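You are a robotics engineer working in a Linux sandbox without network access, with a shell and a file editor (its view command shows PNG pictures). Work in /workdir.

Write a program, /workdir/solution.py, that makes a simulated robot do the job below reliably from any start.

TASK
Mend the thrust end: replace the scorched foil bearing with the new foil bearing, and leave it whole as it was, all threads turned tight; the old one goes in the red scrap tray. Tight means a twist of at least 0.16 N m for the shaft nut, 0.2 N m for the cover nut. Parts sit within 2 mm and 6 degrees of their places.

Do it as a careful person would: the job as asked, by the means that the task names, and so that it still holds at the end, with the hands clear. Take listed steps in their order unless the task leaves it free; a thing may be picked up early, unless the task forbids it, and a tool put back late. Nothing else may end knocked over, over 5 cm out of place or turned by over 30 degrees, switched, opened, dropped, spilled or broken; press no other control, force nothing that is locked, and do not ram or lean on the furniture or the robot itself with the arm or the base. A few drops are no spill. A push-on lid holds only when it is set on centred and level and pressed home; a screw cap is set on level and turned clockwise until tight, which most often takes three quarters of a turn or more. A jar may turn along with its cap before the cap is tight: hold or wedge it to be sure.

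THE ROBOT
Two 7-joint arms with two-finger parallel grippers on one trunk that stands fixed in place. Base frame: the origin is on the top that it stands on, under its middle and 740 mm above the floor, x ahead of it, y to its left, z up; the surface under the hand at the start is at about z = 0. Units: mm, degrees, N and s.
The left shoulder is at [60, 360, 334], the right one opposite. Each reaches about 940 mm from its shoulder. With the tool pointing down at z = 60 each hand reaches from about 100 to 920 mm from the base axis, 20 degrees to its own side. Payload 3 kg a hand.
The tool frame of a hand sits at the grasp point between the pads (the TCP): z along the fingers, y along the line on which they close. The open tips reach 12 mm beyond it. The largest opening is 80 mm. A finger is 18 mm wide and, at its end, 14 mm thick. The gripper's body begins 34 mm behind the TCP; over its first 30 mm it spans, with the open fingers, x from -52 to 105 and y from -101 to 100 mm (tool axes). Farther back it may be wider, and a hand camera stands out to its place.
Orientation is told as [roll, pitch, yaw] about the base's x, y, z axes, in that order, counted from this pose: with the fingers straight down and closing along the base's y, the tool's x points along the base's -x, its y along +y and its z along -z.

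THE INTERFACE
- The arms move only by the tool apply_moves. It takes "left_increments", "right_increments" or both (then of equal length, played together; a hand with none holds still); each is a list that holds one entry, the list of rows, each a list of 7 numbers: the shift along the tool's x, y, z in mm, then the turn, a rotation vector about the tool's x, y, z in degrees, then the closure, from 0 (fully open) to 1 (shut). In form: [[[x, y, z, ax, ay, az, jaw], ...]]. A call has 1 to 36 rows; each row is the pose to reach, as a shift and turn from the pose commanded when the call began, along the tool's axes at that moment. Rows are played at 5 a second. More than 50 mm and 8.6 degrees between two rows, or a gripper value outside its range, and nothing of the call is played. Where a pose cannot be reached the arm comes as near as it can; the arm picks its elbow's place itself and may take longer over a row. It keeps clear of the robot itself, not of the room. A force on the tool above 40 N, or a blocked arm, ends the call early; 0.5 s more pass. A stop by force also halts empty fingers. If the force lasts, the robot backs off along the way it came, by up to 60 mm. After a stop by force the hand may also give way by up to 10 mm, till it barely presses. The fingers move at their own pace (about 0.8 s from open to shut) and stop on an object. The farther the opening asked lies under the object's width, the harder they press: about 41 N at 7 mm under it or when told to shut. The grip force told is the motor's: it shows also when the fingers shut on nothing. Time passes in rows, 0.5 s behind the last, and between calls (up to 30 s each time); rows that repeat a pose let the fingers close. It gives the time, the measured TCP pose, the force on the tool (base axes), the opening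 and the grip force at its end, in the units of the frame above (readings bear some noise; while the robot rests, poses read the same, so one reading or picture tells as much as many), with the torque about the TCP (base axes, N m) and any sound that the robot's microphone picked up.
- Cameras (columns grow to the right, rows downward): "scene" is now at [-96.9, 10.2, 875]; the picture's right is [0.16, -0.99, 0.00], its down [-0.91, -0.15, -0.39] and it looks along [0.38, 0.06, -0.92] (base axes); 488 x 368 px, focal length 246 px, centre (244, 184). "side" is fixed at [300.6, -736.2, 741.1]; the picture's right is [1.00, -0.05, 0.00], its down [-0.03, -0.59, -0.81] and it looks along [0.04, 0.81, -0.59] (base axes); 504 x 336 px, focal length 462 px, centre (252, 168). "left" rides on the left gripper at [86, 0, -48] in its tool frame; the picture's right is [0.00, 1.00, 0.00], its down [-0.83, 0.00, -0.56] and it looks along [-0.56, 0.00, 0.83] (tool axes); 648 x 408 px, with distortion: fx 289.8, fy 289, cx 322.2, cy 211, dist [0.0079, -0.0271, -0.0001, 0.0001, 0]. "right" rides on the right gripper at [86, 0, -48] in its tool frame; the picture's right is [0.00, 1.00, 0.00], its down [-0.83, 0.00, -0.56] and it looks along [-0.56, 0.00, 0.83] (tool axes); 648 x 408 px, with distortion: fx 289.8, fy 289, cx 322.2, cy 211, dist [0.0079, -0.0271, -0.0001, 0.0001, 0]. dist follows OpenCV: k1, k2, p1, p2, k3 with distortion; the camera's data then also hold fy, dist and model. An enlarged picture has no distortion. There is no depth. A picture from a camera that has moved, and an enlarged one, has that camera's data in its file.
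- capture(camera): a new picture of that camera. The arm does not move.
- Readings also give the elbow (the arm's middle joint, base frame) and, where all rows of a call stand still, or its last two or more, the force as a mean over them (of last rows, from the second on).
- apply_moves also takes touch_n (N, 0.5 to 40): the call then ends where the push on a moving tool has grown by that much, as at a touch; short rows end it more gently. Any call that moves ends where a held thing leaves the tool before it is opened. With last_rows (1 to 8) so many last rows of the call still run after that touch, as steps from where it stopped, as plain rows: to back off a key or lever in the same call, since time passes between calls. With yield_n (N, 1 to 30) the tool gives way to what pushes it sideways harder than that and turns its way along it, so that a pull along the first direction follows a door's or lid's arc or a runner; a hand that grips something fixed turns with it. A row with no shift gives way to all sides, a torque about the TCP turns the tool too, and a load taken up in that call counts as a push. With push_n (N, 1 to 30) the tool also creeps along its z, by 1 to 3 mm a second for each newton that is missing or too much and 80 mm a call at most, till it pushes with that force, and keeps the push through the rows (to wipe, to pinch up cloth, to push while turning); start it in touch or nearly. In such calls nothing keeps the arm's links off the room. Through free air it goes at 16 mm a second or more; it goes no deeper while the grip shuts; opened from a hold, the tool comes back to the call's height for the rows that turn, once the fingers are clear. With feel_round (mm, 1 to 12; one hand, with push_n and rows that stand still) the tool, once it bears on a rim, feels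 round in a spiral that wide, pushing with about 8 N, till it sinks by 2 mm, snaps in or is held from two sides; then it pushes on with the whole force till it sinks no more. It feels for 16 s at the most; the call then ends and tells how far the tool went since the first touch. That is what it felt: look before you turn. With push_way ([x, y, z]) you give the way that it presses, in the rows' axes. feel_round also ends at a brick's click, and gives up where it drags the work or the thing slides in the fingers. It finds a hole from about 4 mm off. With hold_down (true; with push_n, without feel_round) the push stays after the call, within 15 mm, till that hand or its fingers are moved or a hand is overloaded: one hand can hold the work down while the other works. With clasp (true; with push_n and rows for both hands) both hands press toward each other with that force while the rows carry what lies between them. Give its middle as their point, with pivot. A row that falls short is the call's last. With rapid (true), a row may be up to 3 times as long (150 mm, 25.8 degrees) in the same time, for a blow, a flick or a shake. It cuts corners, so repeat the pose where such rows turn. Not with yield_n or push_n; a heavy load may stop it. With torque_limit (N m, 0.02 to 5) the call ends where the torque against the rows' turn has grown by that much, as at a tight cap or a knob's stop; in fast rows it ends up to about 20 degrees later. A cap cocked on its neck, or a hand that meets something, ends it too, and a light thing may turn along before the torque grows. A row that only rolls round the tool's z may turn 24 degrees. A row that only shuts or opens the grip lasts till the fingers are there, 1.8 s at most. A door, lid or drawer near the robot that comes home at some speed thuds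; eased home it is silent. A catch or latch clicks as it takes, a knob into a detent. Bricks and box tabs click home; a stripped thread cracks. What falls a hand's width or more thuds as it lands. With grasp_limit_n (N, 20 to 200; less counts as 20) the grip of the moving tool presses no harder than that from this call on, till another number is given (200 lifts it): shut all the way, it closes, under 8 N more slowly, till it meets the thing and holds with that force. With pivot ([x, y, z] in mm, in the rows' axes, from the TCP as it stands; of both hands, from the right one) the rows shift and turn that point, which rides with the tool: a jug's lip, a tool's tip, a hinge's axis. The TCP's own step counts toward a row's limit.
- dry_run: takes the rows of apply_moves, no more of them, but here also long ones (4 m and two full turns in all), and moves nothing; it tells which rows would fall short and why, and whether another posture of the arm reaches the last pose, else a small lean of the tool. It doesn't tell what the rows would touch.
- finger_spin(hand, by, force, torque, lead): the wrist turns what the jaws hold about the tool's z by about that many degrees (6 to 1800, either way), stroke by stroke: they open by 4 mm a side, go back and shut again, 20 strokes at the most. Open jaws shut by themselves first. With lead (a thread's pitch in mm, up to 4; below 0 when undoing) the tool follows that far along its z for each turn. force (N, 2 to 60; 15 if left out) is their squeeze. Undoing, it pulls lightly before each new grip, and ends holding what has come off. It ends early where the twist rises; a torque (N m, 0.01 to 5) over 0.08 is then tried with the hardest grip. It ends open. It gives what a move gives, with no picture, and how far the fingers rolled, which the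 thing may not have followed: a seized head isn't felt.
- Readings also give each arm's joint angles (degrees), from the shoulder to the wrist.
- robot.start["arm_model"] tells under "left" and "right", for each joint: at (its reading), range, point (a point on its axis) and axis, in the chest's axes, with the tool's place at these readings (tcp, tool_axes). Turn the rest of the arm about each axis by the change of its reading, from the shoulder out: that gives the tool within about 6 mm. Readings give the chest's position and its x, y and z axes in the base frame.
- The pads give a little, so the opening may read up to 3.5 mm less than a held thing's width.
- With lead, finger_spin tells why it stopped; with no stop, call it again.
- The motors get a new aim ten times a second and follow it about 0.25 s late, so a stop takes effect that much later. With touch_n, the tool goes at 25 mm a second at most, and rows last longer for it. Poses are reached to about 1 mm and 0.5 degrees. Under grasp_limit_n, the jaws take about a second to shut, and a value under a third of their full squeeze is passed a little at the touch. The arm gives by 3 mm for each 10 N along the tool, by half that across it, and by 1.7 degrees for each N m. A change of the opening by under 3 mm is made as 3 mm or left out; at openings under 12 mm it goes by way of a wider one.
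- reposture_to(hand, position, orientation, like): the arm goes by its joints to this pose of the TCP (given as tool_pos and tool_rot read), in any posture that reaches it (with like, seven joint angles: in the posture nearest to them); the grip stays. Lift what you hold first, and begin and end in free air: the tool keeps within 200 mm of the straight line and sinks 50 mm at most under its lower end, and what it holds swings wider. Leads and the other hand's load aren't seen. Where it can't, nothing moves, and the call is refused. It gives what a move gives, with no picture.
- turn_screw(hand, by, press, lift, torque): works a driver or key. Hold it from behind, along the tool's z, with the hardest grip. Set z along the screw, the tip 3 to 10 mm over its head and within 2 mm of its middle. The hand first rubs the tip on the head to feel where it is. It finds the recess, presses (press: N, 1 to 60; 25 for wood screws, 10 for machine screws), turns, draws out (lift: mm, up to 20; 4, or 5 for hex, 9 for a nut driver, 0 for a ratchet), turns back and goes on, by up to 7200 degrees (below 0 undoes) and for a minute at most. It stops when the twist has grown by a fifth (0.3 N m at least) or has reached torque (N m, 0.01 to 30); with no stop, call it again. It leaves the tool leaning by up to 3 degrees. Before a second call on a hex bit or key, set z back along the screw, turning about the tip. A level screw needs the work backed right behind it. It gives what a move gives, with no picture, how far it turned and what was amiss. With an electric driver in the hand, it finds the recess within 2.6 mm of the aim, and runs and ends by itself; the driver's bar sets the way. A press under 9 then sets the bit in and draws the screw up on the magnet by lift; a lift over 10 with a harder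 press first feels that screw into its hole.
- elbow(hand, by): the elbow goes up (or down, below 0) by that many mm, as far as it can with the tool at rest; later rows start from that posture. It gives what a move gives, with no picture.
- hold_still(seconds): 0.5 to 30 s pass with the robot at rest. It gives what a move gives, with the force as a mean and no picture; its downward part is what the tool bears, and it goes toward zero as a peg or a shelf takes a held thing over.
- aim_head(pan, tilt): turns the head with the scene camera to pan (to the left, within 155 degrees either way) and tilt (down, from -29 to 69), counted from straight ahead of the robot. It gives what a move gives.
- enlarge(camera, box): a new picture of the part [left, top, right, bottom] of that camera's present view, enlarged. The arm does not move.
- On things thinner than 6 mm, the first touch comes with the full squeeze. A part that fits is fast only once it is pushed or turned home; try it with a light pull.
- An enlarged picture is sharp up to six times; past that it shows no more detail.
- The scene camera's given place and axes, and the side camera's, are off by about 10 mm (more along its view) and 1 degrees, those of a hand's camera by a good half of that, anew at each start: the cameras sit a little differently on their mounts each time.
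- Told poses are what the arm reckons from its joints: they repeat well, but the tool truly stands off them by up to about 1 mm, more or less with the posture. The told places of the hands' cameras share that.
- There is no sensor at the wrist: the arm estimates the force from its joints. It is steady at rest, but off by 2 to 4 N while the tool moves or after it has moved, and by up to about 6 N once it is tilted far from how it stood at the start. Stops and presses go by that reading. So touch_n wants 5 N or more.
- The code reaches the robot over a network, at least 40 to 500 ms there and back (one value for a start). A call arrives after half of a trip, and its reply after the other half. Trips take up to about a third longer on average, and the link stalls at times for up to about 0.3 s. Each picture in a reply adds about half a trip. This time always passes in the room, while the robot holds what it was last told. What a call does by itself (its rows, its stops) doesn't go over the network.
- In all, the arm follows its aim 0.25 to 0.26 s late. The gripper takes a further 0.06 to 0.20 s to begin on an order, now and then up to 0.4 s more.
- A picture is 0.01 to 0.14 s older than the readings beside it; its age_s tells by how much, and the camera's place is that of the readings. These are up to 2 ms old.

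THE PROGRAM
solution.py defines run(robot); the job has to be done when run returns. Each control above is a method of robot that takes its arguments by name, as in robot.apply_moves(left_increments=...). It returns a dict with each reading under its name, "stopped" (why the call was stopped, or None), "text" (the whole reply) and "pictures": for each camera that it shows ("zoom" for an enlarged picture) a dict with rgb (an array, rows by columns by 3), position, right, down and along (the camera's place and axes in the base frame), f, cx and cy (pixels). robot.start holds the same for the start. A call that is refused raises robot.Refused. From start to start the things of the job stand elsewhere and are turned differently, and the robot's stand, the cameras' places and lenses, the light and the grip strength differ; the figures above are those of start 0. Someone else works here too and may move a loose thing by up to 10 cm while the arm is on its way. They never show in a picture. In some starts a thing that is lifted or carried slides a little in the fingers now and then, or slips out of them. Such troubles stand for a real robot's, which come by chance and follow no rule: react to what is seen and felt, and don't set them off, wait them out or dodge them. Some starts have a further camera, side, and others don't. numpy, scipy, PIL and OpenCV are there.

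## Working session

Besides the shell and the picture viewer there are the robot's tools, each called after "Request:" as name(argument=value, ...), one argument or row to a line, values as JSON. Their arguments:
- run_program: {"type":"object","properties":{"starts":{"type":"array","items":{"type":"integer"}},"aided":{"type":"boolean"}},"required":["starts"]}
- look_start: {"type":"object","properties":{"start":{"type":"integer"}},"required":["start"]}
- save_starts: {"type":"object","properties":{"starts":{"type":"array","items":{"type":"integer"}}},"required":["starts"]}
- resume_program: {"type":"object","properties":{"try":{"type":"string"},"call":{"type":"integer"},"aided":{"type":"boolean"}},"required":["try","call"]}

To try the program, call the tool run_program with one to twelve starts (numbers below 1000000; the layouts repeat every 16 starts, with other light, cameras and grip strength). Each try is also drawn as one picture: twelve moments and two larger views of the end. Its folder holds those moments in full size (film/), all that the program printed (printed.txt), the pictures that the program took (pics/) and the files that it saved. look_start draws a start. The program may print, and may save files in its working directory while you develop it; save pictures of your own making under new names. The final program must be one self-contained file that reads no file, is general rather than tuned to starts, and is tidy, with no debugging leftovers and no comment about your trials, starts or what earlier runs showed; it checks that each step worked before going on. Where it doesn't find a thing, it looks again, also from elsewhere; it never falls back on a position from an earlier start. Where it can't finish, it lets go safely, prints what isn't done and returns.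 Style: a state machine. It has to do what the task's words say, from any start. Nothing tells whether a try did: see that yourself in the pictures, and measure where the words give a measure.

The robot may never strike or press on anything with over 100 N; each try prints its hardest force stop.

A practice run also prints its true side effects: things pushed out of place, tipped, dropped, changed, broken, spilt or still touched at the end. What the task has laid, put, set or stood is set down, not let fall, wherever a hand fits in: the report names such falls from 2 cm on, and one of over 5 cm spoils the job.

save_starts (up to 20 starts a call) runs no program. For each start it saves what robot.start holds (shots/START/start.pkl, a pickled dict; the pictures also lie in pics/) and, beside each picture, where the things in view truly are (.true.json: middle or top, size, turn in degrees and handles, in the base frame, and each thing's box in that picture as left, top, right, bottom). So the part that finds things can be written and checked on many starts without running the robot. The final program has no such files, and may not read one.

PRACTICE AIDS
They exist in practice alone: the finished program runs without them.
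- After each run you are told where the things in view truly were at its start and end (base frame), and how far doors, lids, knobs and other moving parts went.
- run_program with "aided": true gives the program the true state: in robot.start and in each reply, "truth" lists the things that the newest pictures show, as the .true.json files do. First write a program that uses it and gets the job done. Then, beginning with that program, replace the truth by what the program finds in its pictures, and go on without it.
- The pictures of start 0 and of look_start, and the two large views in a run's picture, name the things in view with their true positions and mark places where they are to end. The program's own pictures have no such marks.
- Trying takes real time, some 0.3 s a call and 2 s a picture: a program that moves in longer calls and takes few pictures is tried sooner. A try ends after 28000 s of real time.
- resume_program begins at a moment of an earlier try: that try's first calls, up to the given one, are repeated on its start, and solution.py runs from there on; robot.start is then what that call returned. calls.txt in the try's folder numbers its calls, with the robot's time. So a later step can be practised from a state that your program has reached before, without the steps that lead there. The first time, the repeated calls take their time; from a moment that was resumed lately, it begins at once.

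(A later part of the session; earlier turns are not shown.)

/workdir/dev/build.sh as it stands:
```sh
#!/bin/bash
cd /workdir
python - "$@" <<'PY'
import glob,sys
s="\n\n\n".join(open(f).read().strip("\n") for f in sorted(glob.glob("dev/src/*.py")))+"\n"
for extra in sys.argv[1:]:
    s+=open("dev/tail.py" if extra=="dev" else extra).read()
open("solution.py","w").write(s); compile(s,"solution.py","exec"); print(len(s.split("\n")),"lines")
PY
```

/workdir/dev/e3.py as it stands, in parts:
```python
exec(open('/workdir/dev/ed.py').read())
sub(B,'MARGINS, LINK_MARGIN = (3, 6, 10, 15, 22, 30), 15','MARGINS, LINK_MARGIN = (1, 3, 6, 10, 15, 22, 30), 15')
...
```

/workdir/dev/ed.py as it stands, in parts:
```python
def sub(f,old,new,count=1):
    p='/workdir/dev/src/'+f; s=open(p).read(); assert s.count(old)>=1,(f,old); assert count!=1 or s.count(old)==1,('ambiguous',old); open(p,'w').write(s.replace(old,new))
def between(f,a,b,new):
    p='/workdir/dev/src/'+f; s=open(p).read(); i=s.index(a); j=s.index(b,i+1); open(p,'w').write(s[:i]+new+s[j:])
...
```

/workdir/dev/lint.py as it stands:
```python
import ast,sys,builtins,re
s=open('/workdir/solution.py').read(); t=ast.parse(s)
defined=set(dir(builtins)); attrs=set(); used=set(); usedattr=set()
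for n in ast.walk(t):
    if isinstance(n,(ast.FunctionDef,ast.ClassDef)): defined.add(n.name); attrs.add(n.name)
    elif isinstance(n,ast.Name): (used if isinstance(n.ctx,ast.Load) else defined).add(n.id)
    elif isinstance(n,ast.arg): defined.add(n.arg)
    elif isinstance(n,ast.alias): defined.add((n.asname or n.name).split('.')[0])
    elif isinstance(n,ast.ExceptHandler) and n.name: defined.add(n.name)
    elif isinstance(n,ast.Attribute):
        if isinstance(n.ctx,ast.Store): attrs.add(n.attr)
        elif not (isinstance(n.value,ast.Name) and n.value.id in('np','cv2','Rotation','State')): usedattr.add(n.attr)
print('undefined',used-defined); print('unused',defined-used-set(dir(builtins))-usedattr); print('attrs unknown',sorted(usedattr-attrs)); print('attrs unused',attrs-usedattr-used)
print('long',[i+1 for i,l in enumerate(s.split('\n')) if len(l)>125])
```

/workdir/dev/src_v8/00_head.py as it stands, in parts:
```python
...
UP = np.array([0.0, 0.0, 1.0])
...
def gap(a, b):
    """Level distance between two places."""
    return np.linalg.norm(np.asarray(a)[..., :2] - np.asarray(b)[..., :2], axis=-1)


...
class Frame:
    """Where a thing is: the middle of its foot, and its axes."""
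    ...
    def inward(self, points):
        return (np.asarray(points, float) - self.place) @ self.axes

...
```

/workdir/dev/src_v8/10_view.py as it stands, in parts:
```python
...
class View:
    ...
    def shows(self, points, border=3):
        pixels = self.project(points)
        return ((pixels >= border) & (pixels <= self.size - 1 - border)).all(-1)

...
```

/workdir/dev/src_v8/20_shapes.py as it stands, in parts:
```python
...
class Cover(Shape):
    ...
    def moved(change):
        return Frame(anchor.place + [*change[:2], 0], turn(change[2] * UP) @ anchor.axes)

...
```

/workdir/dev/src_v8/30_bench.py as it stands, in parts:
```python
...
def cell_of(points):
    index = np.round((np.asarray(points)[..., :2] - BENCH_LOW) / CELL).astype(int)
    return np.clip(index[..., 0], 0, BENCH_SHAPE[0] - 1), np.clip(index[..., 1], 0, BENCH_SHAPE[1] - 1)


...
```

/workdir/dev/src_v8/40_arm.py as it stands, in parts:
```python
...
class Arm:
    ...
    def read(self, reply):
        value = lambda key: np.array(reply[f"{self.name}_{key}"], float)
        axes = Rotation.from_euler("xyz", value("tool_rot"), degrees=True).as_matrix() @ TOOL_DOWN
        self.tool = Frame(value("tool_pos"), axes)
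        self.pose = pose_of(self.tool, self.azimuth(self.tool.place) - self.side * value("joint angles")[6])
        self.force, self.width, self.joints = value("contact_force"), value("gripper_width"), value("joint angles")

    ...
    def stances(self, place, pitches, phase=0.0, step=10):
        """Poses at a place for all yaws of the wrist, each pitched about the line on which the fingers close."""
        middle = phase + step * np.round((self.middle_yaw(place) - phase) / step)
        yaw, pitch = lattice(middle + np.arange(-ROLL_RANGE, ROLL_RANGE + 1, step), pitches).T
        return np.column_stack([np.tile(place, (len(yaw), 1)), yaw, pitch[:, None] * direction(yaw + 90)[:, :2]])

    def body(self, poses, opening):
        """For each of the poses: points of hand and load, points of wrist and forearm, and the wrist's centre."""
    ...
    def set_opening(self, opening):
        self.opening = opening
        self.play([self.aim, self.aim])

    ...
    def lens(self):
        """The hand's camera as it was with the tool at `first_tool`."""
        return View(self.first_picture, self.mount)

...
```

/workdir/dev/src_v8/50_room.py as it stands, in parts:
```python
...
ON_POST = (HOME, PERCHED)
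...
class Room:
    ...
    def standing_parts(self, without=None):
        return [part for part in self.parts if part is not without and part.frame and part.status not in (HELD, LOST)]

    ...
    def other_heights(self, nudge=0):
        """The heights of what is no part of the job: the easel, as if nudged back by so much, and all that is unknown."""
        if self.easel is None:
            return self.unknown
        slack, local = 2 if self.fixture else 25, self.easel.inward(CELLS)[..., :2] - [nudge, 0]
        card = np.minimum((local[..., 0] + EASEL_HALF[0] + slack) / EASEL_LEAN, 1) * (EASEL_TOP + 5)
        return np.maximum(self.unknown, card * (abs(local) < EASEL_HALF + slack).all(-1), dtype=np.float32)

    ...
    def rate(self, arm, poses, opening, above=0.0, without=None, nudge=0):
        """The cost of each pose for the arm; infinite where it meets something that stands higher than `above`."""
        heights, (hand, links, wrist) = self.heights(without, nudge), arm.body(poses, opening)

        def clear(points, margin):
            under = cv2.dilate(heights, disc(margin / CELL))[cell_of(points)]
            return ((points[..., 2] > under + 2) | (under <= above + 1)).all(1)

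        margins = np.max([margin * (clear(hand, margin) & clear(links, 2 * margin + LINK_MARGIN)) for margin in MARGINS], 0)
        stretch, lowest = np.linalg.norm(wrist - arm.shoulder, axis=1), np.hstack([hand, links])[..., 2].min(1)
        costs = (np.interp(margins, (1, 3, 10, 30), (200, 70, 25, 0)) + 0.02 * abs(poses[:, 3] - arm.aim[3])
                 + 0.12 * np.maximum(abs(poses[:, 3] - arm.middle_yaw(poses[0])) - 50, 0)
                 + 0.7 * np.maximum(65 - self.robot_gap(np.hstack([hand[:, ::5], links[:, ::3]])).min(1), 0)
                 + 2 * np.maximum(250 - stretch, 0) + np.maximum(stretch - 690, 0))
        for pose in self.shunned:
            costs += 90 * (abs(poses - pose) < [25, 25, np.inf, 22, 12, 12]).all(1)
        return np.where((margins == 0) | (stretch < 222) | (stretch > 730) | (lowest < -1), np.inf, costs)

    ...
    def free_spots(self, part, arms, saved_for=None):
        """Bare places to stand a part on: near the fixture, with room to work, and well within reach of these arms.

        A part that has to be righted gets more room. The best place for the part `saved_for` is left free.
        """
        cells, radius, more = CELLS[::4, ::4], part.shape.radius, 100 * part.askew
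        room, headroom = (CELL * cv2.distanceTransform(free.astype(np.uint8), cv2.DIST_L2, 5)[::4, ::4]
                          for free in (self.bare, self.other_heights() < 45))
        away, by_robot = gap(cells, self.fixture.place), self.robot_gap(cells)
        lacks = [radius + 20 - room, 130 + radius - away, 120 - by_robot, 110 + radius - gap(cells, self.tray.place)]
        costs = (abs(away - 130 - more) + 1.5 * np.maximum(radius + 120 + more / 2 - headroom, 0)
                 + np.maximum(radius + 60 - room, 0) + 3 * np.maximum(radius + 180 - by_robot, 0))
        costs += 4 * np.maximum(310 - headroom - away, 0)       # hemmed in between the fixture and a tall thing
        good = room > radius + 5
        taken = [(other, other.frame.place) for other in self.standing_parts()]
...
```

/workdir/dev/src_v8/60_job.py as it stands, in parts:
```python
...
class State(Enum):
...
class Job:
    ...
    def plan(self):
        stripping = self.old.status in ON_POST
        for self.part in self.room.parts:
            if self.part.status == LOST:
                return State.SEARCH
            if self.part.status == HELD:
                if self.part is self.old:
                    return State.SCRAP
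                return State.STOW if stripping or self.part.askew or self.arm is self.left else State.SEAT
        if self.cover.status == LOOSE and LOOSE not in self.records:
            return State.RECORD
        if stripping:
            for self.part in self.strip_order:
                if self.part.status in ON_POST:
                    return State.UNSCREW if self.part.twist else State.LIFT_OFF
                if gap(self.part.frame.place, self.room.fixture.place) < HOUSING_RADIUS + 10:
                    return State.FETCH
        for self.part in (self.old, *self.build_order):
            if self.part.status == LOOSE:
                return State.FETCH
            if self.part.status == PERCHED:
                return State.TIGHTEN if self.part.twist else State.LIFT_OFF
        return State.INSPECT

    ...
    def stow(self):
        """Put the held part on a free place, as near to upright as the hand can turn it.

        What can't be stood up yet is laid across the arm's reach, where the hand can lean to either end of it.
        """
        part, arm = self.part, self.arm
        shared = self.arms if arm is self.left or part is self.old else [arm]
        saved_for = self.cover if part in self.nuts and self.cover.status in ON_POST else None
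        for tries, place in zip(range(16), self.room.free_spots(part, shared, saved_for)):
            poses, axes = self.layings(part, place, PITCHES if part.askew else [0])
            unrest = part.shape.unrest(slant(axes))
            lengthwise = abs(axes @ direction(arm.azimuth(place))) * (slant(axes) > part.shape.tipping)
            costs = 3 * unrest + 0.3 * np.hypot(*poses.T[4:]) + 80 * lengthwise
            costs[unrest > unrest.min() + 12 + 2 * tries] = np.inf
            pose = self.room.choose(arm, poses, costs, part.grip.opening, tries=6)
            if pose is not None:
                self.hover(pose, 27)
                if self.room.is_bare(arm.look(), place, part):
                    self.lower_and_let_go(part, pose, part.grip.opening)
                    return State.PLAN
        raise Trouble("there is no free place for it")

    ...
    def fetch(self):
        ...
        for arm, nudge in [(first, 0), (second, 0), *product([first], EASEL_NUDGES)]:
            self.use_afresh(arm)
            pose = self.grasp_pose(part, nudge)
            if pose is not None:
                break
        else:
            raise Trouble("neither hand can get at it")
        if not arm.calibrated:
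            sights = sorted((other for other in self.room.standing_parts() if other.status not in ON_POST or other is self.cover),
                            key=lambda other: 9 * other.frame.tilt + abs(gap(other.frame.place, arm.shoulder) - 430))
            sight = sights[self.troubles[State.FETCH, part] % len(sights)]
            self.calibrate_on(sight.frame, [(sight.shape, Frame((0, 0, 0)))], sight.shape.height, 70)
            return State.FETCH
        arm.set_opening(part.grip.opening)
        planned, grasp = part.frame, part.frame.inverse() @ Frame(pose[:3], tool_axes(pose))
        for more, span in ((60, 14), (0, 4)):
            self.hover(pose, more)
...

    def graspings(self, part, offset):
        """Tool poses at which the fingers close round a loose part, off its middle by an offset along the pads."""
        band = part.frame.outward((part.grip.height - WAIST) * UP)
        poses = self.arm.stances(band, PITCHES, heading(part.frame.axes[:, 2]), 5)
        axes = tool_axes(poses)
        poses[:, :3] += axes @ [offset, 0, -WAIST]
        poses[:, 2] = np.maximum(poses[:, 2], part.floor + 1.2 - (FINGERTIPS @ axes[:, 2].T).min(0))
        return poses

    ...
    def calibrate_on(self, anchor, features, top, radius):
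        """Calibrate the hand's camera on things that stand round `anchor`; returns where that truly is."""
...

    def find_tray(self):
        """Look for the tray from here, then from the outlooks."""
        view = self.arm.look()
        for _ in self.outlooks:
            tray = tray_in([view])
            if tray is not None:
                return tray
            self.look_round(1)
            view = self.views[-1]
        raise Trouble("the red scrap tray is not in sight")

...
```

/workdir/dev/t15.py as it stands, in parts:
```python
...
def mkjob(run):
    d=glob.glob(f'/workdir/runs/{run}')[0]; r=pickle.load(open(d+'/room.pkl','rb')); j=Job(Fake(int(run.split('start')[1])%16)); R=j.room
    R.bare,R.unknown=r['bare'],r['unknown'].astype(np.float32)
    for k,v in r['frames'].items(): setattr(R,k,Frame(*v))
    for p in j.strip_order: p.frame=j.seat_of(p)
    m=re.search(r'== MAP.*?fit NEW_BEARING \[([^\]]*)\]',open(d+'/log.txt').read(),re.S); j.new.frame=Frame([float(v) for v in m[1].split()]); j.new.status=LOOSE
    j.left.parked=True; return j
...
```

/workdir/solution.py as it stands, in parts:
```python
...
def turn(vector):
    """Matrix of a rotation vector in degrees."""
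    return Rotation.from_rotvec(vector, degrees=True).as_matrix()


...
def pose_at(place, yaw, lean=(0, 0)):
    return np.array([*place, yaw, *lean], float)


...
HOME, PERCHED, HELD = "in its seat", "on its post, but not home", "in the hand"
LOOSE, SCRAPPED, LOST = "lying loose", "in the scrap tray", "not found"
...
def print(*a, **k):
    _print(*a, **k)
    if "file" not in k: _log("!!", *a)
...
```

```bash
cd /workdir; cat dev/src/00_head.py dev/src/40_arm.py; cat dev/ed.py dev/t27.py dev/t15.py
```

```text
"""Mend the thrust end: swap the scorched foil bearing for the new one and build the end up again.

Units are mm, degrees and N, in the robot's base frame. A tool pose is the vector
[x, y, z, yaw, lean about x, lean about y]; its yaw is not wrapped, so it follows the wrist's range.
"""
from collections import Counter
from enum import Enum, auto
from itertools import product
from typing import NamedTuple

import cv2
import numpy as np
from scipy.optimize import least_squares
from scipy.spatial.transform import Rotation

UP = np.array([0.0, 0.0, 1.0])
TOOL_DOWN = np.diag([-1.0, 1.0, -1.0])
NO_MOUNT = np.zeros(6)


def turn(vector):
    """Matrix of a rotation vector in degrees."""
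    return Rotation.from_rotvec(vector, degrees=True).as_matrix()


def heading(vector):
    return np.degrees(np.arctan2(vector[1], vector[0]))


def slant(axis):
    """Angle between a unit vector and the vertical."""
    return np.degrees(np.arccos(np.clip(axis[..., 2], -1, 1)))


def direction(angle):
    angle = np.radians(angle)
    return np.stack([np.cos(angle), np.sin(angle), np.zeros_like(angle)], -1)


def gap(a, b):
    """Level distance between two places."""
    return np.linalg.norm(np.asarray(a)[..., :2] - np.asarray(b)[..., :2], axis=-1)


def lattice(*axes):
    return np.stack(np.meshgrid(*axes, indexing="ij"), -1).reshape(-1, len(axes))


def disc(radius):
    """Round kernel; the radius is in cells."""
    return cv2.getStructuringElement(cv2.MORPH_ELLIPSE, (2 * int(round(radius)) + 1,) * 2)


class Frame:
    """Where a thing is: the middle of its foot, and its axes."""

    def __init__(self, place, axes=np.eye(3)):
        self.place, self.axes = np.array(place, float), np.array(axes, float)

    def __matmul__(self, other):
        return Frame(self.outward(other.place), self.axes @ other.axes)

    def turned(self, angle):
        return Frame(self.place, self.axes @ turn(angle * UP))

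    def inverse(self):
        return Frame(-self.place @ self.axes, self.axes.T)

    def outward(self, points):
        return np.asarray(points, float) @ self.axes.T + self.place

    def inward(self, points):
        return (np.asarray(points, float) - self.place) @ self.axes

    @property
    def yaw(self):
        return heading(self.axes[:, 0])

    @property
    def tilt(self):
        return slant(self.axes[:, 2])


# ------------------------------------------------------------------ the arms

MOST_ROWS = 36
WIDEST = 80.0
ROLL_RANGE = 150.0
PITCHES = np.arange(-30.0, 51, 10)                  # beyond these the hand's body meets the bench
FINGERTIPS = lattice([-9, 9], [0], [12])
WRIST_CENTRE = np.array([88.0, 0.0, 207.0])         # from the grasp point: toward the shoulder, aside, up the hand
WRIST_POINTS = np.array([(inward, aside * half, up) for aside in np.linspace(-1, 1, 9) for inward, half, up in (
    (0, 50, 152), (25, 90, 152), (50, 130, 152), (75, 130, 152), (100, 130, 152), (127, 130, 168), (143, 130, 207))])
FOREARM_POINTS = np.array([(inward, aside, max(inward - 72, 0) / 2 - 55)
                           for inward, aside in lattice(np.arange(35, 215, 25), np.linspace(-130, 130, 9))])
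PLAIN_POSTURE = [0, -20, 0, 125, 0, 75, 0]
PLAY = np.array([0.6, 0.6, 0.8, 0.4, 0.4, 0.4])     # how far the tool may rest from its aim


class Trouble(Exception):
    """A step did not work; the text says what was seen or felt."""


def pose_at(place, yaw, lean=(0, 0)):
    return np.array([*place, yaw, *lean], float)


def at_height(pose, z):
    return np.array([*pose[:2], z, *pose[3:]])


def tool_axes(poses):
    lean = np.concatenate([poses[..., 4:], np.zeros_like(poses[..., :1])], -1)
    return turn(lean) @ turn(poses[..., 3:4] * UP) @ TOOL_DOWN


def pose_of(tool, near_yaw):
    hinge = np.cross(tool.axes[:, 2], UP)
    sine = np.linalg.norm(hinge)
    lean = hinge / max(sine, 1e-12) * np.degrees(np.arctan2(sine, -tool.axes[2, 2]))
    yaw = heading((turn(-lean) @ tool.axes @ TOOL_DOWN)[:, 0])
    return pose_at(tool.place, yaw + 360 * np.round((near_yaw - yaw) / 360), lean[:2])


def hand_points(opening):
    """Points on the fingers, palm, camera and flange, in tool axes."""
    finger = [(x, side * (opening / 2 + y), z) for x in (-9, 0, 9) for side in (-1, 1)
              for y, z in ((0, 12), (7, 12), (14, 12), (20, -10), (27, -25))]
    length = np.linspace(-101, 101, 35)
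    flange = lattice(np.arange(-45, 46, 5.0), np.arange(-45, 46, 5.0), [-108])
    return np.vstack([finger, lattice(np.linspace(-23, 23, 9), length, [-34]), lattice([-29, 29], length, [-70]),
                      lattice(np.linspace(-53, -27, 6), np.linspace(-18, 18, 7), [-45]),
                      lattice(np.linspace(70, 108, 7), np.linspace(-14, 14, 5), [-50]),
                      lattice(np.linspace(27, 70, 8), [-4, 4], [-72]),
                      flange[(gap(flange, (0, 0)) < 48) & (abs(flange[:, 0]) > 25)],
                      *(arc(48, z)[::9] for z in (-150, -200, -250, -290))])


def hand_meets(pose, opening, solid):
    """Whether the open hand would brush a cloud of points on its way straight down to a pose."""
    x, y, z = np.moveaxis((solid - pose[:3] - np.arange(0, 61, 12)[:, None, None] * UP) @ tool_axes(pose), -1, 0)
    front = np.array([-np.inf, -45, -34, -72, -50, -np.inf])[np.digitize(x, (-56, -25, 25, 68, 110))]
    at_finger = (abs(x) < 10.5) & (abs(y) > opening / 2 - 1) & (abs(y) < opening / 2 + 27) & (z < 13.5)
    return (at_finger | (z < front + 2)).any()


class Arm:
    """One arm with its hand and camera. `aim` is the pose last commanded, `pose` the one last measured."""

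    def __init__(self, robot, name):
        start = robot.start
        self.robot, self.name, self.side = robot, name, 1 if name == "right" else -1
        model = start["arm_model"][name]
        self.shoulder = Frame(start["chest position"], np.transpose(start["chest axes"])).outward(model["point"][0])
        self.wrist_middle = np.mean(model["range"][6])
        self.read(start)
        self.aim, self.opening = self.pose.copy(), WIDEST
        self.first_tool, self.first_picture = self.tool, start["pictures"][name]
        self.mount, self.calibrated = NO_MOUNT, False
        self.load, self.parked = None, False
        rest = self.shoulder * [1, 1, 0] + 540 * direction(-105.0 * self.side) + 500 * UP
        self.rest = pose_at(rest, self.middle_yaw(rest))
        self.neutral = pose_at(at_height(self.shoulder, 420) + [450, 0, 0], 0)

    def read(self, reply):
        value = lambda key: np.array(reply[f"{self.name}_{key}"], float)
        axes = Rotation.from_euler("xyz", value("tool_rot"), degrees=True).as_matrix() @ TOOL_DOWN
        self.tool = Frame(value("tool_pos"), axes)
        self.pose = pose_of(self.tool, self.azimuth(self.tool.place) - self.side * value("joint angles")[6])
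        self.force, self.width, self.joints = value("contact_force"), value("gripper_width"), value("joint angles")

    def azimuth(self, place):
        return heading(np.asarray(place)[:2] - self.shoulder[:2])

    def middle_yaw(self, place):
        return self.azimuth(place) - self.side * self.wrist_middle

    def stances(self, place, pitches, phase=0.0, step=10):
        """Poses at a place for all yaws of the wrist, each pitched about the line on which the fingers close."""
        middle = phase + step * np.round((self.middle_yaw(place) - phase) / step)
        yaw, pitch = lattice(middle + np.arange(-ROLL_RANGE, ROLL_RANGE + 1, step), pitches).T
        return np.column_stack([np.tile(place, (len(yaw), 1)), yaw, pitch[:, None] * direction(yaw + 90)[:, :2]])

    def body(self, poses, opening):
        """For each of the poses: points of hand and load, points of wrist and forearm, and the wrist's centre."""
        points = hand_points(opening)
        if self.load is not None:
            points = np.vstack([points, self.load.in_hand.outward(self.load.shape.points[::3])])
        axes = tool_axes(poses)
        hand = points @ axes.transpose(0, 2, 1) + poses[:, None, :3]
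        up, back = -axes[:, :, 2], direction(heading((self.shoulder - poses[:, :3]).T))
        side = np.cross(up, back) / np.linalg.norm(np.cross(up, back), axis=1, keepdims=True)
        wrist_axes = np.stack([np.cross(side, up), side, up], 1)
        wrist, centre = poses[:, None, :3] + WRIST_POINTS @ wrist_axes, poses[:, :3] + WRIST_CENTRE @ wrist_axes
        forearm = centre[:, None] + FOREARM_POINTS @ np.stack([back, np.cross(UP, back), np.broadcast_to(UP, back.shape)], 1)
        return hand, np.concatenate([wrist, forearm], 1), centre

    def path(self, start, goals, step, angle):
        """Poses through the goals, swinging round the shoulder, at most `step` mm and `angle` degrees apart."""
        poses = []
        for goal in goals:
            a, b = (np.array([gap(p, self.shoulder), self.azimuth(p), *p[2:]]) for p in (start, goal))
            change = b - a
            length = np.linalg.norm([change[0], np.radians(change[1]) * max(a[0], b[0]), change[2]])
            count = int(np.ceil(max(length / step, (abs(change[3]) + np.hypot(*change[4:])) / angle, 1e-3)))
            for radius, azimuth, *rest in a + change * np.arange(1, count + 1)[:, None] / count:
                poses.append(np.array([*(self.shoulder + radius * direction(azimuth))[:2], *rest]))
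            start = goal
        return poses

    def rows(self, poses):
        base = Frame(self.aim[:3], tool_axes(self.aim))
        rows, last = [], np.zeros(3)
        for pose in poses:
            vector = Rotation.from_matrix(base.axes.T @ tool_axes(pose)).as_rotvec(degrees=True)
            axis = vector / max(np.linalg.norm(vector), 1e-9)
            last = vector + 360 * axis * np.round((last - vector) @ axis / 360)
            rows.append(np.round([*base.inward(pose[:3]), *last, 1 - self.opening / WIDEST], 4).tolist())
        return {f"{self.name}_increments": [rows]}

    def reaches(self, goals):
        for coarseness in (1, 1.5, 2.5, 4):
            poses = self.path(self.aim, goals, 50 * coarseness, 15 * coarseness)
            if len(poses) <= MOST_ROWS:
                break
        try:
            return "every row is in reach" in self.robot.dry_run(**self.rows(poses))["text"]
        except self.robot.Refused:
            return False

    def play(self, poses, **options):
        """Run through the poses. True if a touch, a push or a twist met something; any other stop is Trouble."""
        for first in range(0, len(poses), MOST_ROWS):
            part = poses[first:first + MOST_ROWS]
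            reply = self.robot.apply_moves(**self.rows(part), **options)
            self.read(reply)
            stop = reply["stopped"] or ("out of reach" if "out of reach" in reply["text"] else "")
            if stop and (not options or any(words in stop for words in ("left the tool", "out of reach", "blocked"))):
                self.aim = self.pose.copy()
                raise Trouble(stop.split("): ")[-1].split(";")[0].split(" (")[0])
            if stop or "push_n" in options:
                self.aim = at_height(part[-1], self.pose[2]) if "touch_n" in options else self.pose.copy()
                return True
            self.aim = part[-1].copy()
        return False

    def move(self, *goals):
        """Move through free air. Rows count from the aim, so its drift from the measured pose is taken out."""
        poses = self.path(self.aim, goals, 30 if self.load else 45, 8.2)
        self.play(poses + poses[-1:])
        drift = self.pose - self.aim
        self.aim += drift - 0.75 * np.clip(drift, -PLAY, PLAY)

    def slide_to(self, z, step=2.0):
        """Go straight up or down, `step` mm a row, whatever holds the tool back."""
        poses = self.path(self.aim, [at_height(self.aim, z)], step, 8.2)
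        self.play(poses + poses[-1:])

    def feel_down(self, z, step=1.4):
        """Go straight down to z, slowly. True if the tool met something first."""
        return self.play(self.path(self.aim, [at_height(self.aim, z)], step, 8.2), touch_n=8)

    def press_down(self, z, force, wiggle):
        """Go straight down to z, very slowly and rolling to and fro, unless that takes more than a force."""
        poses = self.path(self.aim, [at_height(self.aim, z)], 0.8, 8.2)
        poses += poses[-1:] * (-len(poses) % 4)
        self.play(np.array(poses) + np.outer(np.resize([1, 0, -1, 0], len(poses)), [0, 0, 0, wiggle, 0, 0]), touch_n=force)

    def set_opening(self, opening):
        self.opening = opening
        self.play([self.aim, self.aim])

    def roll(self, opening, yaw, z):
        """Bring the fingers to the opening, then roll the hand to the yaw and on to the height z."""
        self.opening = opening
        poses = self.path(self.aim, [pose_at((*self.aim[:2], z), yaw, self.aim[4:])], 1, 23.5)
        self.play([self.aim] + poses + poses[-1:])

    def meets_twist(self, twist):
        """Grip what is between the fingers, turn it slowly clockwise and let go. True if that took the twist (N m)."""
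        opening = self.opening
        self.set_opening(0)
        met = self.play(self.path(self.aim, [self.aim - [0, 0, 0, 30, 0, 0]], 1, 3), torque_limit=twist)
        self.set_opening(opening)
        return met

    @property
    def is_wound(self):
        """Whether the elbow or the wrist has wandered round to where it limits the reach."""
        return abs(self.joints[2]) > 55 or abs(self.joints[4]) > 95

    def unwind(self):
        """Swing the joints back to a plain elbow-up posture, with the hand at its `neutral` pose."""
        self.read(self.robot.reposture_to(hand=self.name, position=self.neutral[:3].tolist(), orientation=[0, 0, 0],
                                          like=PLAIN_POSTURE))
        self.aim = self.neutral.copy()

    def holds(self, part):
        return abs(self.width - part.grip.width) < 3.5

    @property
    def lens(self):
        """The hand's camera as it was with the tool at `first_tool`."""
        return View(self.first_picture, self.mount)

    def look(self, point=None, radius=None):
        """A view from the hand: whole, or enlarged to about `radius` mm round a point."""
        if point is None:
            reply = self.robot.capture(camera=self.name)
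        else:
            lens, point = self.lens, self.first_tool.outward(self.tool.inward(point))
            half = lens.size / 2 * np.clip(radius / lens.pixel_size(point) / (lens.size[1] / 2), 1 / 6, 1)
            middle = np.clip(lens.project(point), half, lens.size - half)
            reply = self.robot.enlarge(camera=self.name, box=[int(v) for v in (*(middle - half), *(middle + half))])
        return View(reply["pictures"][self.name if point is None else "zoom"], self.mount, self.pose, self.width)


def sub(f,old,new,count=1):
    p='/workdir/dev/src/'+f; s=open(p).read(); assert s.count(old)>=1,(f,old); assert count!=1 or s.count(old)==1,('ambiguous',old); open(p,'w').write(s.replace(old,new))
def between(f,a,b,new):
    p='/workdir/dev/src/'+f; s=open(p).read(); i=s.index(a); j=s.index(b,i+1); open(p,'w').write(s[:i]+new+s[j:])
J='60_job.py';R='50_room.py';A='40_arm.py';S='20_shapes.py';B='30_bench.py';V='10_view.py'
exec(open('/workdir/dev/t25.py').read().split("if __name__=='__main__':\n  for run in sys.argv[2:]")[0])
runs='026_start32 026_start33 026_start34 026_start35 026_start36 026_start37 026_start38 026_start39 026_start40 026_start41 027_start58 027_start59 026_start44 027_start61 026_start46 027_start63'.split()
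ims=[]
for run in runs:
    j,out=setup(run); R=j.room; print(run[-2:],*out)
    h=R.heights(); im=np.dstack([np.clip(255-h*1.5,0,255)]*3).astype(np.uint8); im[(~R.bare)&(h==0)]=(200,220,255)
    for k,p in enumerate(j.strip_order[:5]):
        c=cell_of(p.frame.place); cv2.circle(im,(int(c[1]),int(c[0])),int(p.shape.radius/CELL),[(0,0,255),(0,128,255),(255,0,0),(0,200,200),(0,160,0)][k],2)
    ims.append(im[::-1,::-1][20:320,60:530].copy())
sheet(ims,4,W=400)
exec(open('/workdir/dev/base.py').read())
class Fake:
    class Refused(Exception): pass
    def __init__(s,n): s.start=pickle.load(open(f'/workdir/shots/{n}/start.pkl','rb'))
    def dry_run(s,**k): return dict(text="every row is in reach")
def mkjob(run):
    d=glob.glob(f'/workdir/runs/{run}')[0]; r=pickle.load(open(d+'/room.pkl','rb')); j=Job(Fake(int(run.split('start')[1])%16)); R=j.room
    R.bare,R.unknown=r['bare'],r['unknown'].astype(np.float32)
    for k,v in r['frames'].items(): setattr(R,k,Frame(*v))
    for p in j.strip_order: p.frame=j.seat_of(p)
    m=re.search(r'== MAP.*?fit NEW_BEARING \[([^\]]*)\]',open(d+'/log.txt').read(),re.S); j.new.frame=Frame([float(v) for v in m[1].split()]); j.new.status=LOOSE
    j.left.parked=True; return j
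if __name__=='__main__':
  for run in sys.argv[1:]:
    j=mkjob(run); out=[]
    for p in j.strip_order[:5]:
        pl=next(j.room.free_spots(p,[j.right],j.cover if p in j.nuts else None)); p.frame=Frame(pl); p.status=LOOSE; out.append(f'{p.name.split()[0]} {pl[:2]}')
    print(run,*out)
  j=mkjob(sys.argv[1]); 
  for p in (j.cover,j.shaft_nut,j.runner,j.new):
    for tilt in p.shape.tilts:
        p.frame=p.shape.postures(np.array([380,-280.,0]),[tilt])[0 if tilt in(0,180) else 4]; p.status=LOOSE; t=time.time()
        pose=j.grasp_pose(p,0)
        if pose is None: print(p.name,tilt,None); continue
        arm=j.right; arm.tool=Frame(pose[:3],tool_axes(pose)); arm.aim=pose; j.take_up(p,p.frame)
        poses,tilts=j.layings(p,np.array([380,-280.,0]),PITCHES); u=p.shape.unrest(tilts); k=u.argmin()
        print(p.name,tilt,p.grip,pose,'->',round(tilts[k]),f'{time.time()-t:.1f}s'); arm.load=None; arm.aim=at_height(pose,300)
    p.status=LOST
```

```bash
cd /workdir; cat > /tmp/e1.py <<'EOF'
exec(open('/workdir/dev/ed.py').read())
sub('00_head.py','from itertools import product','from itertools import islice, product')
sub(A,'def body(self, poses, opening):','def body(self, poses, opening, loaded=True):')
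sub(A,'''        if self.load is not None:
            points = np.vstack''','''        if loaded and self.load is not None:
            points = np.vstack''')
sub(R,'arm.body(poses, opening)\n','arm.body(poses, opening, without is None)\n')
sub(R,'''        """The cost of each pose for the arm; infinite where it meets something that stands higher than `above`."""
''','''        """The cost of each pose for the arm; infinite where it meets something that stands higher than `above`.

        The part `without` is the one to be taken: it is neither in the way nor in the hand.
        """
''')
sub(R,'100 * part.askew\n','100 * (part.frame.tilt > 6)\n')
sub(J,'''        for tries, place in zip(range(16), self.room.free_spots(part, shared, saved_for)):
''','''        places = islice(self.room.free_spots(part, shared, saved_for), 20)
        for tries, place in enumerate(sorted(places, key=lambda place: not self.is_open_to_hand(part, place))):
''')
sub(J,'''    def graspings(self, part, offset):''','''    def is_open_to_hand(self, part, place):
        """Whether the hand that takes the part next has room to do so from straight above a place."""
        arm, grip = self.scrapper if part is self.old else self.right, part.grips[0]
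        return self.room.rate(arm, arm.stances(place + grip.height * UP, [0]), grip.opening, 0, part).min() < 150

    def graspings(self, part, offset):''')
between(J,'''            sights = sorted((other for''','''            return State.FETCH
        arm.set_opening(part.grip.opening)''','''            self.calibrate_on_part(self.troubles[State.FETCH, part])
''')
sub(J,'''    def find_tray(self):''','''    def calibrate_on_part(self, choice):
        """Calibrate the hand's camera on a part in plain view; the first choice stands upright and within easy reach."""
        sights = [part for part in self.room.standing_parts() if part.status not in ON_POST or part is self.cover]
        sights.sort(key=lambda part: 9 * part.frame.tilt + abs(gap(part.frame.place, self.arm.shoulder) - 430))
        part = sights[choice % len(sights)]
        self.calibrate_on(part.frame, [(part.shape, Frame((0, 0, 0)))], part.shape.height, 70)

    def find_tray(self):''')
EOF
python3 /tmp/e1.py && dev/build.sh && python3 dev/lint.py; cat dev/t25.py; cat dev/drop.py; cat dev/tail.py
```

```text
1769 lines
undefined set()
unused {'UNSCREW', 'fetch', 'TIGHTEN', 'LIFT_OFF', 'unscrew', 'RETIRE', 'scrap', '_', 'give_up', 'recover', 'STOW', 'tighten', 'lift_off', 'FETCH', 'RECORD', 'PLAN', 'DONE', 'INSPECT', 'retire', 'GIVE_UP', 'SCRAP', 'SEAT', 'plan', 'MAP', 'CALIBRATE', 'inspect', '__matmul__', 'search', 'SURVEY', 'RECOVER', 'SEARCH'}
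attrs unknown ['CELL', 'Refused', 'T', '_replace', 'all', 'any', 'append', 'apply_moves', 'argmax', 'argmin', 'as_matrix', 'as_rotvec', 'astype', 'capture', 'copy', 'cost', 'default_rng', 'dry_run', 'enlarge', 'get', 'hold_still', 'insert', 'inv', 'is_round', 'items', 'join', 'lower', 'max', 'mean', 'min', 'most_common', 'multivariate_normal', 'norm', 'pop', 'reposture_to', 'reshape', 'sort', 'split', 'start', 'sum', 'tolist', 'transpose', 'values', 'x']
attrs unused {'retire', 'search', 'recover', 'give_up', 'tighten', 'fetch', 'plan', 'lift_off', 'unscrew', 'inspect', 'scrap', '__matmul__'}
long [935, 1358]
exec(open('/workdir/dev/t15.py').read().split("if __name__")[0])
def setup(run):
    j=mkjob(run); R=j.room; j.right.aim=pose_at((400,-200,300),60); j.left.aim=pose_at((400,200,300),-60); out=[]
    for p in j.strip_order[:5]:
        pl=next(R.free_spots(p,[j.right],j.cover if p in j.nuts else None)); p.frame=Frame(pl); p.status=LOOSE
        out.append(f'{p.name[:2]}{pl[0]:.0f},{pl[1]:.0f}/{-R.easel.inward(pl)[0]-EASEL_HALF[0]:.0f}')
    return j,out
if __name__=='__main__':
  for run in sys.argv[2:]:
    j,out=setup(run); R=j.room; p=j.nuts[0]; tilt=int(sys.argv[1]); res=[]
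    loc=R.easel.inward(R.fixture.place)
    for dy in (-160,-80,0,80,160):
        y=loc[1]+dy
        if abs(y)>215: res.append('  .'); continue
        fs=p.shape.postures(np.zeros(3),[tilt]); f=fs[len(fs)//3]; n=-R.easel.axes[:,0]
        p.frame=Frame(f.place+R.easel.outward([-EASEL_HALF[0],y,0])+n*(1-(f.outward(p.shape.points)@n).min()),f.axes); o=' --'
        for j.arm in j.arms:
            pose=j.grasp_pose(p,0)
            if pose is not None: o=f'{j.arm.name[0]}{np.hypot(*pose[4:]):02.0f}'; break
        res.append(o)
    print(run,f'L{int(run.split("start")[1])%16:<2d} lane {-loc[0]-EASEL_HALF[0]:.0f}',*res,'|',*out,flush=True)


# ---- development only: drop things on purpose to practise the recovery
MOST_STEPS = 900
_plan = Job.plan
_BUDGET = Counter()
def _sabotage(job):
    arm, part, room, rng = job.arm, job.part, job.room, job.rng
    near_post = gap(arm.aim, room.fixture.place) < 80
    if part is job.old and job.tray_pose(part) is not None:
        goal = job.tray_pose(part); goal[2] += 70
    elif near_post or part is job.old:
        for place in room.free_spots(part, [arm], job.cover if part in job.nuts and job.cover.status in ON_POST else None):
            poses, _ = job.layings(part, place, [0]); goal = room.choose(arm, poses, 0, part.grip.opening, tries=5)
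            if goal is not None: break
        goal[2] += 45
    else:
        goal = room.choose(arm, job.seatings(part, job.yaws_on_post(part)), 0, part.grip.opening, FIXTURE_TOP)
        goal[2] += max(part.entry, SHAFT_TOP) - part.rest + 16
    poses = arm.path(arm.aim, room.route(arm, goal), 30, 8.2)
    k = int(rng.integers(1, len(poses))); kind = "plain"
    if part is job.old and rng.random() < 0.7: k = len(poses) - 1
    elif part.twist and rng.random() < LANE:
        E = room.easel; y = np.clip(E.inward(room.fixture.place)[1] + rng.uniform(-70, 70), -195, 195)
        ps = arm.stances(E.outward([-EASEL_HALF[0] - 15, y, 0]), [-20, -10, 0, 10, 20, 30], step=30); best = None
        for z in range(15, 120, 8):
            ps[:, 2] = z; best = room.choose(arm, ps, 0, 34, tries=6)
            if best is not None: break
        if best is not None:
            job.hover(best); arm.slide_to(best[2], 5); poses, k, kind = [best] * 4, 0, "lane"
    elif rng.random() < TILTED:
        for _ in range(12):
            p = poses[int(rng.integers(1, len(poses)))].copy()
            p[4:] = rng.uniform(25, 70) * direction(rng.uniform(0, 360))[:2]
            p[2] = room.clear_heights(arm, p[None])[0] + rng.uniform(10, 50)
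            if gap(p, room.fixture.place) > 100 and arm.reaches(room.route(arm, p)):
                job.travel(p); poses, k, kind = [p] * 4, 0, "tilted"; break
    while k > 30:
        arm.play(poses[:20]); poses, k = poses[20:], k - 20
    poses = (poses + poses[-1:] * 4)[:k + 3]
    rows = arm.rows(poses)
    for row in rows[arm.name + "_increments"][0][k:]: row[6] = max(1 - (part.grip.width + 12) / 80, 0)
    _log("DROP", part.name, kind, "at", poses[k])
    arm.read(job.robot.apply_moves(**rows)); arm.aim = arm.pose.copy()
    if kind != "plain":
        up = at_height(arm.aim, arm.aim[2] + 60); arm.opening = arm.width; arm.load = None; arm.move(up); arm.load = part
    arm.read(job.robot.apply_moves(**{arm.name + "_increments": [[[0, 0, 0, 0, 0, 0, 1]] * 2]})); arm.opening = 0
    job.resume = State.PLAN
    return State.RECOVER
def _pl(job):
    state = _plan(job)
    if state in (State.STOW, State.SEAT, State.SCRAP) and not job.part.askew and job.arm is job.right:
        key = (job.part.name, job.old.status in ON_POST)
        if key in job.drops:
            job.drops.remove(key)
            job.troubles.clear()
            return _sabotage(job)
    return state
Job.plan = _pl
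def _init(job, robot):
    job.rng = np.random.default_rng(int(abs(robot.start["right_tool_pos"][0] * 77 + robot.start["left_tool_pos"][1] * 13)) + SEED)
    keys = [(p.name, True) for p in job.strip_order[:5]] + [(p.name, False) for p in [job.old] + job.build_order]
    job.drops = [keys[k] for k in job.rng.permutation(len(keys))[:COUNT * ("truth" in robot.start)]]; _log("PLANNED", job.drops)
_HOOKS.append(_init)
SEED, TILTED, LANE, COUNT, _CAP = 3, 0.25, 0.45, 4, 2400


# ---- development only: logging
import pickle as _pickle, re as _re, time as _time, traceback as _tb
np.set_printoptions(precision=2, suppress=True, linewidth=200)
_LOG = open("log.txt", "w"); _T = {}
def _log(*a):
    print(*a, file=_LOG, flush=True)
class _Proxy:
    def __init__(s, robot):
        s._r = robot; s.start = robot.start; s.Refused = robot.Refused; s.n = 0; s.t = 0; s.job = None; s.seen = []
        for t in robot.start.get("truth", []): _log("T0", t)
    def __getattr__(s, name):
        f = getattr(s._r, name)
        def call(**k):
            s.n += 1
            try: r = f(**k)
            except s.Refused as e:
                _log(s.n, name, "REFUSED", str(e)[:200]); raise
            h = "left" if "left_increments" in k or k.get("camera") == "left" else "right"
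            opts = {a: b for a, b in k.items() if "increments" not in a}
            rows = k.get(h + "_increments", [[]])[0]
            if name == "dry_run":
                _log(s.n, "dry", h[0], len(rows), "ok" if "every row" in r["text"] else r["text"][:200].replace("\n", " "))
            elif h + "_tool_pos" in r and name in ("apply_moves", "hold_still", "reposture_to"):
                s.t = r["time_s"]
                ex = [l[:170] for l in r["text"].split("\n") if not _re.match(r"(time_s|left_|right_|chest|head pan|left joints|right joints|stops so far)", l)]
                _log(s.n, f"t={s.t}", h[0], f"n={len(rows)}", opts or "", "p", r[h + "_tool_pos"], r[h + "_tool_rot"], "F", r[h + "_contact_force"], "Tz", r[h + "_ft_torque"][2], "w", r[h + "_gripper_width"], "g", r[h + "_grip_force"], ex or "", "q", [round(v) for v in r[h + "_joint angles"]])
            else:
                _log(s.n, name, opts)
                part = s.job.part; s.seen = r.get("truth", []) + [t for t in s.seen if t["name"] not in [u["name"] for u in r.get("truth", [])]]
                for t in r.get("truth", []):
                    if t["name"] in _T and not any(k in t["name"] for k in ("nut", "bearing", "runner", "cover")) and t.get("centre") and (np.abs(np.subtract(t["centre"], _T[t["name"]]["centre"])).max() > 1.5):
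                        _log("!! MOVED", t["name"], _T[t["name"]]["centre"], t["centre"])
                    _T[t["name"]] = t
                    if part and (part.name.split()[-1] in t["name"] and part.name.split()[-2:][0] in t["name"]):
                        _log("      truth", t["name"], t.get("centre"), t.get("foot_top_z"), "yaw", t["yaw"], "tilt", t.get("tilt"))
            return r
        return call
_NAMES = {id(v): k for k, v in list(globals().items()) if isinstance(v, Shape)}
_fit = fit
def fit(views, shape, guesses, span, axes=np.eye(3)):
    t = _time.process_time(); f, sc = _fit(views, shape, guesses, span, axes)
    _log("      fit", _NAMES[id(shape)], f.place, f"yaw {f.yaw:.1f} tilt {f.tilt:.1f} score {sc:.2f} moved", (f.place - guesses[0].place) @ axes, f"g{len(guesses)} {_time.process_time() - t:.1f}s", "span", list(span))
    return f, sc
_calibrate = calibrate
def calibrate(*a):
    m, f, miss = _calibrate(*a); _log("   CAL", m, f.place, f"{f.yaw:.2f} miss {miss:.2f}"); return m, f, miss
_move = Arm.move
def _mv(s, *g):
    _move(s, *g); _log("      err", s.pose - g[-1], "aim", s.aim - g[-1])
Arm.move = _mv
_step = Job.step
def _st(s, state):
    if state is not State.PLAN: _log("==", state.name, s.part.name if s.part else "", "t", s.robot.t, "real", round(_time.time() - s.t0))
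    if s.robot.t > _CAP and state is State.PLAN:
        print("TIME CAP"); state = State.GIVE_UP
    return _step(s, state)
Job.step = _st
_print = print
def print(*a, **k):
    _print(*a, **k)
    if "file" not in k: _log("!!", *a)
_peaks = peaks
def peaks(scores, spacing, count):
    r = _peaks(scores, spacing, count); _log("      peaks", *(f"({p[0]:.0f},{p[1]:.0f})={v:.2f}" for p, v in r)); return r
def _truth(s, part, mid):
    word = {"scorched bearing": "scorched", "new bearing": "new foil"}.get(part.name, part.name.replace("right ", "").replace("left ", ""))
    ts = [t for t in s.robot.seen if word in t["name"] and (word != "cover" or "nut" not in t["name"])]
    return min(ts, key=lambda t: gap(t["centre"], mid)) if ts else None
_search = Job.search
def _se(s):
    r = _search(s); part = s.part
    mid = part.frame.outward(part.shape.middle); t = _truth(s, part, mid)
    _log(f"LIES {part.name.split()[0][:5]}({mid[0]:.0f},{mid[1]:.0f},{mid[2]:.0f})t{part.frame.tilt:.0f}" + ("P" if part.status in ON_POST else "") + ("?" if t is None else "" if np.linalg.norm(t["centre"] - mid) < 3.5 and abs(t["tilt"] - part.frame.tilt) < 8 else f"WRONG{t['centre']}t{t['tilt']}"))
    return r
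Job.search = _se
_examine = Job.examine
def _ex(s, part, place):
    _log("   examine", place); f, sc = _examine(s, part, place); mid = f.outward(part.shape.middle); t = _truth(s, part, mid)
    _log(f"   EXAM {part.name.split()[-1]} {sc:.2f}", "true" if t is not None and np.linalg.norm(t["centre"] - mid) < 5 else "false", mid, round(f.tilt)); return f, sc
Job.examine = _ex
_grasp = Job.grasp_pose
def _gp(s, part, nudge):
    t = _time.process_time(); p = _grasp(s, part, nudge); _log("   GRASP", s.arm.name, nudge, p, tuple(part.grip), f"{_time.process_time() - t:.1f}s"); return p
Job.grasp_pose = _gp
_HOOKS = []; _CAP = 2200
def run(robot):
    p = _Proxy(robot); job = p.job = Job(p); job.t0 = _time.time()
    for hook in _HOOKS: hook(job, robot)
    try: job.run()
    except Exception:
        print(_tb.format_exc()[-900:])
    _print("t", p.t, "real", round(_time.time() - job.t0), "calls", p.n)
    _pickle.dump(dict(bare=job.room.bare, unknown=job.room.unknown.astype(np.int16), mount=job.right.mount, frames={k: (f.place, f.axes) for k, f in dict(fixture=job.room.fixture, tray=job.room.tray, easel=job.room.easel).items() if f}), open("room.pkl", "wb"))
```

```bash
cd /workdir; sed -n '935p;1358p' solution.py; awk 'length>120' solution.py | wc -l; cat > dev/t30.py <<'EOF'
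exec(open('/workdir/dev/t15.py').read().split("if __name__")[0])
runs='026_start32 026_start33 026_start34 026_start35 026_start36 026_start37 026_start38 026_start39 026_start40 026_start41 027_start58 027_start59 026_start44 027_start61 026_start46 027_start63'.split()
for run in runs:
    j=mkjob(run); R=j.room; j.right.aim=pose_at((400,-200,300),60); j.left.aim=pose_at((400,200,300),-60); out=[]
    t=time.time()
    for p in j.strip_order[:5]:
        pls=list(islice(R.free_spots(p,[j.right],j.cover if p in j.nuts else None),20))
        ok=[j.is_open_to_hand(p,pl) for pl in pls]
        pl=pls[int(np.argmax(ok))]; p.frame=Frame(pl); p.status=LOOSE
        out.append(f'{p.name[:2]}{pl[0]:.0f},{pl[1]:.0f}[{int(np.argmax(ok))}/{sum(ok)}/{len(ok)}]')
    t=time.time()-t
    p=j.new; p.status=HELD; p.frame=Frame(p.frame.place,turn([90,0,0]))
    pls=list(islice(R.free_spots(p,[j.right]),20)); ok=[j.is_open_to_hand(p,pl) for pl in pls]; pl=pls[int(np.argmax(ok))]
    print(run[-2:],*out,f'tumbled {pl[0]:.0f},{pl[1]:.0f}[{int(np.argmax(ok))}/{sum(ok)}]',f'{t/5:.1f}s',flush=True)
EOF
python3 dev/t30.py
```

```text
        return lens.shows(moved.inward(place), 20) and (self.other_heights()[cell_of(ray)] <= np.maximum(ray[:, 2], 45)).all()
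                    print(f"the {nut.name} {'holds' if proved else 'turns no more, but is not shown to hold'} {nut.twist} N m")
16
32 ri360,-210[0/19/20] le180,90[0/19/20] co370,140[0/20/20] sh410,-320[0/19/20] ru490,-350[0/16/20] tumbled 500,-480[0/14] 2.2s
33 ri320,170[0/20/20] le390,180[0/20/20] co350,-180[0/18/20] sh250,160[0/20/20] ru440,-290[0/20/20] tumbled 550,-370[0/17] 2.2s
34 ri230,120[0/19/20] le330,-200[0/19/20] co360,150[0/19/20] sh160,140[0/18/20] ru410,-370[0/17/20] tumbled 520,-440[0/13] 2.3s
35 ri330,140[0/17/20] le350,210[0/17/20] co410,-300[0/20/20] sh330,-200[0/16/20] ru150,140[0/14/20] tumbled 580,-340[0/15] 2.2s
36 ri200,130[0/19/20] le240,-110[0/18/20] co350,-180[0/18/20] sh410,-320[0/17/20] ru490,-360[0/14/20] tumbled 620,-400[0/12] 2.2s
37 ri320,180[0/16/20] le180,100[0/13/20] co320,-180[0/9/20] sh220,-100[0/12/20] ru400,210[0/10/20] tumbled 500,-450[0/8] 2.2s
38 ri270,120[0/12/20] le200,130[0/11/20] co410,200[0/8/20] sh130,140[0/9/20] ru410,-460[0/8/20] tumbled 620,-560[14/2] 2.2s
39 ri260,120[0/11/20] le330,140[0/9/20] co440,-430[0/14/20] sh190,100[0/7/20] ru380,210[0/8/20] tumbled 610,-440[0/6] 2.3s
40 ri230,120[0/20/20] le360,-180[0/20/20] co360,150[0/20/20] sh370,-250[0/20/20] ru410,-360[0/18/20] tumbled 110,150[0/16] 2.3s
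41 ri430,-330[0/20/20] le470,130[0/20/20] co370,-220[0/17/20] sh180,30[0/19/20] ru510,-370[0/18/20] tumbled 160,150[0/16] 2.2s
58 ri300,170[0/20/20] le300,-140[0/19/20] co400,-260[0/20/20] sh350,220[0/19/20] ru540,-240[0/17/20] tumbled 530,-370[0/18] 2.1s
59 ri410,-150[0/20/20] le210,0[0/20/20] co300,-90[0/20/20] sh480,-160[0/20/20] ru380,-230[0/19/20] tumbled 520,-270[0/17] 2.2s
44 ri310,230[0/17/20] le310,-170[0/17/20] co440,170[0/9/20] sh350,-230[0/15/20] ru410,-490[0/10/20] tumbled 360,-370[17/2] 2.2s
61 ri400,-70[0/20/20] le390,40[0/20/20] co370,-200[0/17/20] sh350,100[0/20/20] ru430,130[0/20/20] tumbled 340,230[0/18] 2.1s
46 ri180,110[0/19/20] le380,210[0/19/20] co370,-200[0/16/20] sh410,-320[0/18/20] ru460,-390[0/15/20] tumbled 590,-440[0/9] 2.3s
63 ri320,170[0/20/20] le390,180[0/20/20] co350,-180[0/16/20] sh240,150[0/20/20] ru400,-310[0/19/20] tumbled 510,-420[0/16] 2.3s
```

```bash
cd /workdir; grep -n "is_open_to_hand\|calibrate_on_part\|islice" dev/src/*.py; cat > /tmp/e2.py <<'EOF'
exec(open('/workdir/dev/ed.py').read())
sub(R,'''        return lens.shows(moved.inward(place), 20) and (self.other_heights()[cell_of(ray)] <= np.maximum(ray[:, 2], 45)).all()
''','''        hidden = self.other_heights()[cell_of(ray)] > np.maximum(ray[:, 2], 45)
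        return lens.shows(moved.inward(place), 20) and not hidden.any()
''')
sub(J,'''                    print(f"the {nut.name} {'holds' if proved else 'turns no more, but is not shown to hold'} {nut.twist} N m")
''','''                    verdict = "holds" if proved else "turns no more, but is not shown to hold"
                    print(f"the {nut.name} {verdict} {nut.twist} N m")
''')
EOF
python3 /tmp/e2.py && dev/build.sh && python3 dev/lint.py | tail -1; awk 'length>120 {print FILENAME": "FNR": "length}' dev/src/*.py
```

```text
dev/src/00_head.py:8:from itertools import islice, product
dev/src/60_job.py:219:        places = islice(self.room.free_spots(part, shared, saved_for), 20)
dev/src/60_job.py:220:        for tries, place in enumerate(sorted(places, key=lambda place: not self.is_open_to_hand(part, place))):
dev/src/60_job.py:262:            self.calibrate_on_part(self.troubles[State.FETCH, part])
dev/src/60_job.py:446:    def is_open_to_hand(self, part, place):
dev/src/60_job.py:557:    def calibrate_on_part(self, choice):
1771 lines
long []
dev/src/20_shapes.py: 75: 125
dev/src/20_shapes.py: 113: 121
dev/src/40_arm.py: 112: 125
dev/src/40_arm.py: 184: 123
dev/src/50_room.py: 27: 121
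dev/src/50_room.py: 128: 122
dev/src/50_room.py: 155: 122
dev/src/50_room.py: 205: 124
dev/src/60_job.py: 91: 121
dev/src/60_job.py: 369: 123
dev/src/60_job.py: 534: 121
dev/src/60_job.py: 540: 125
dev/src/60_job.py: 549: 124
dev/src/60_job.py: 559: 121
```

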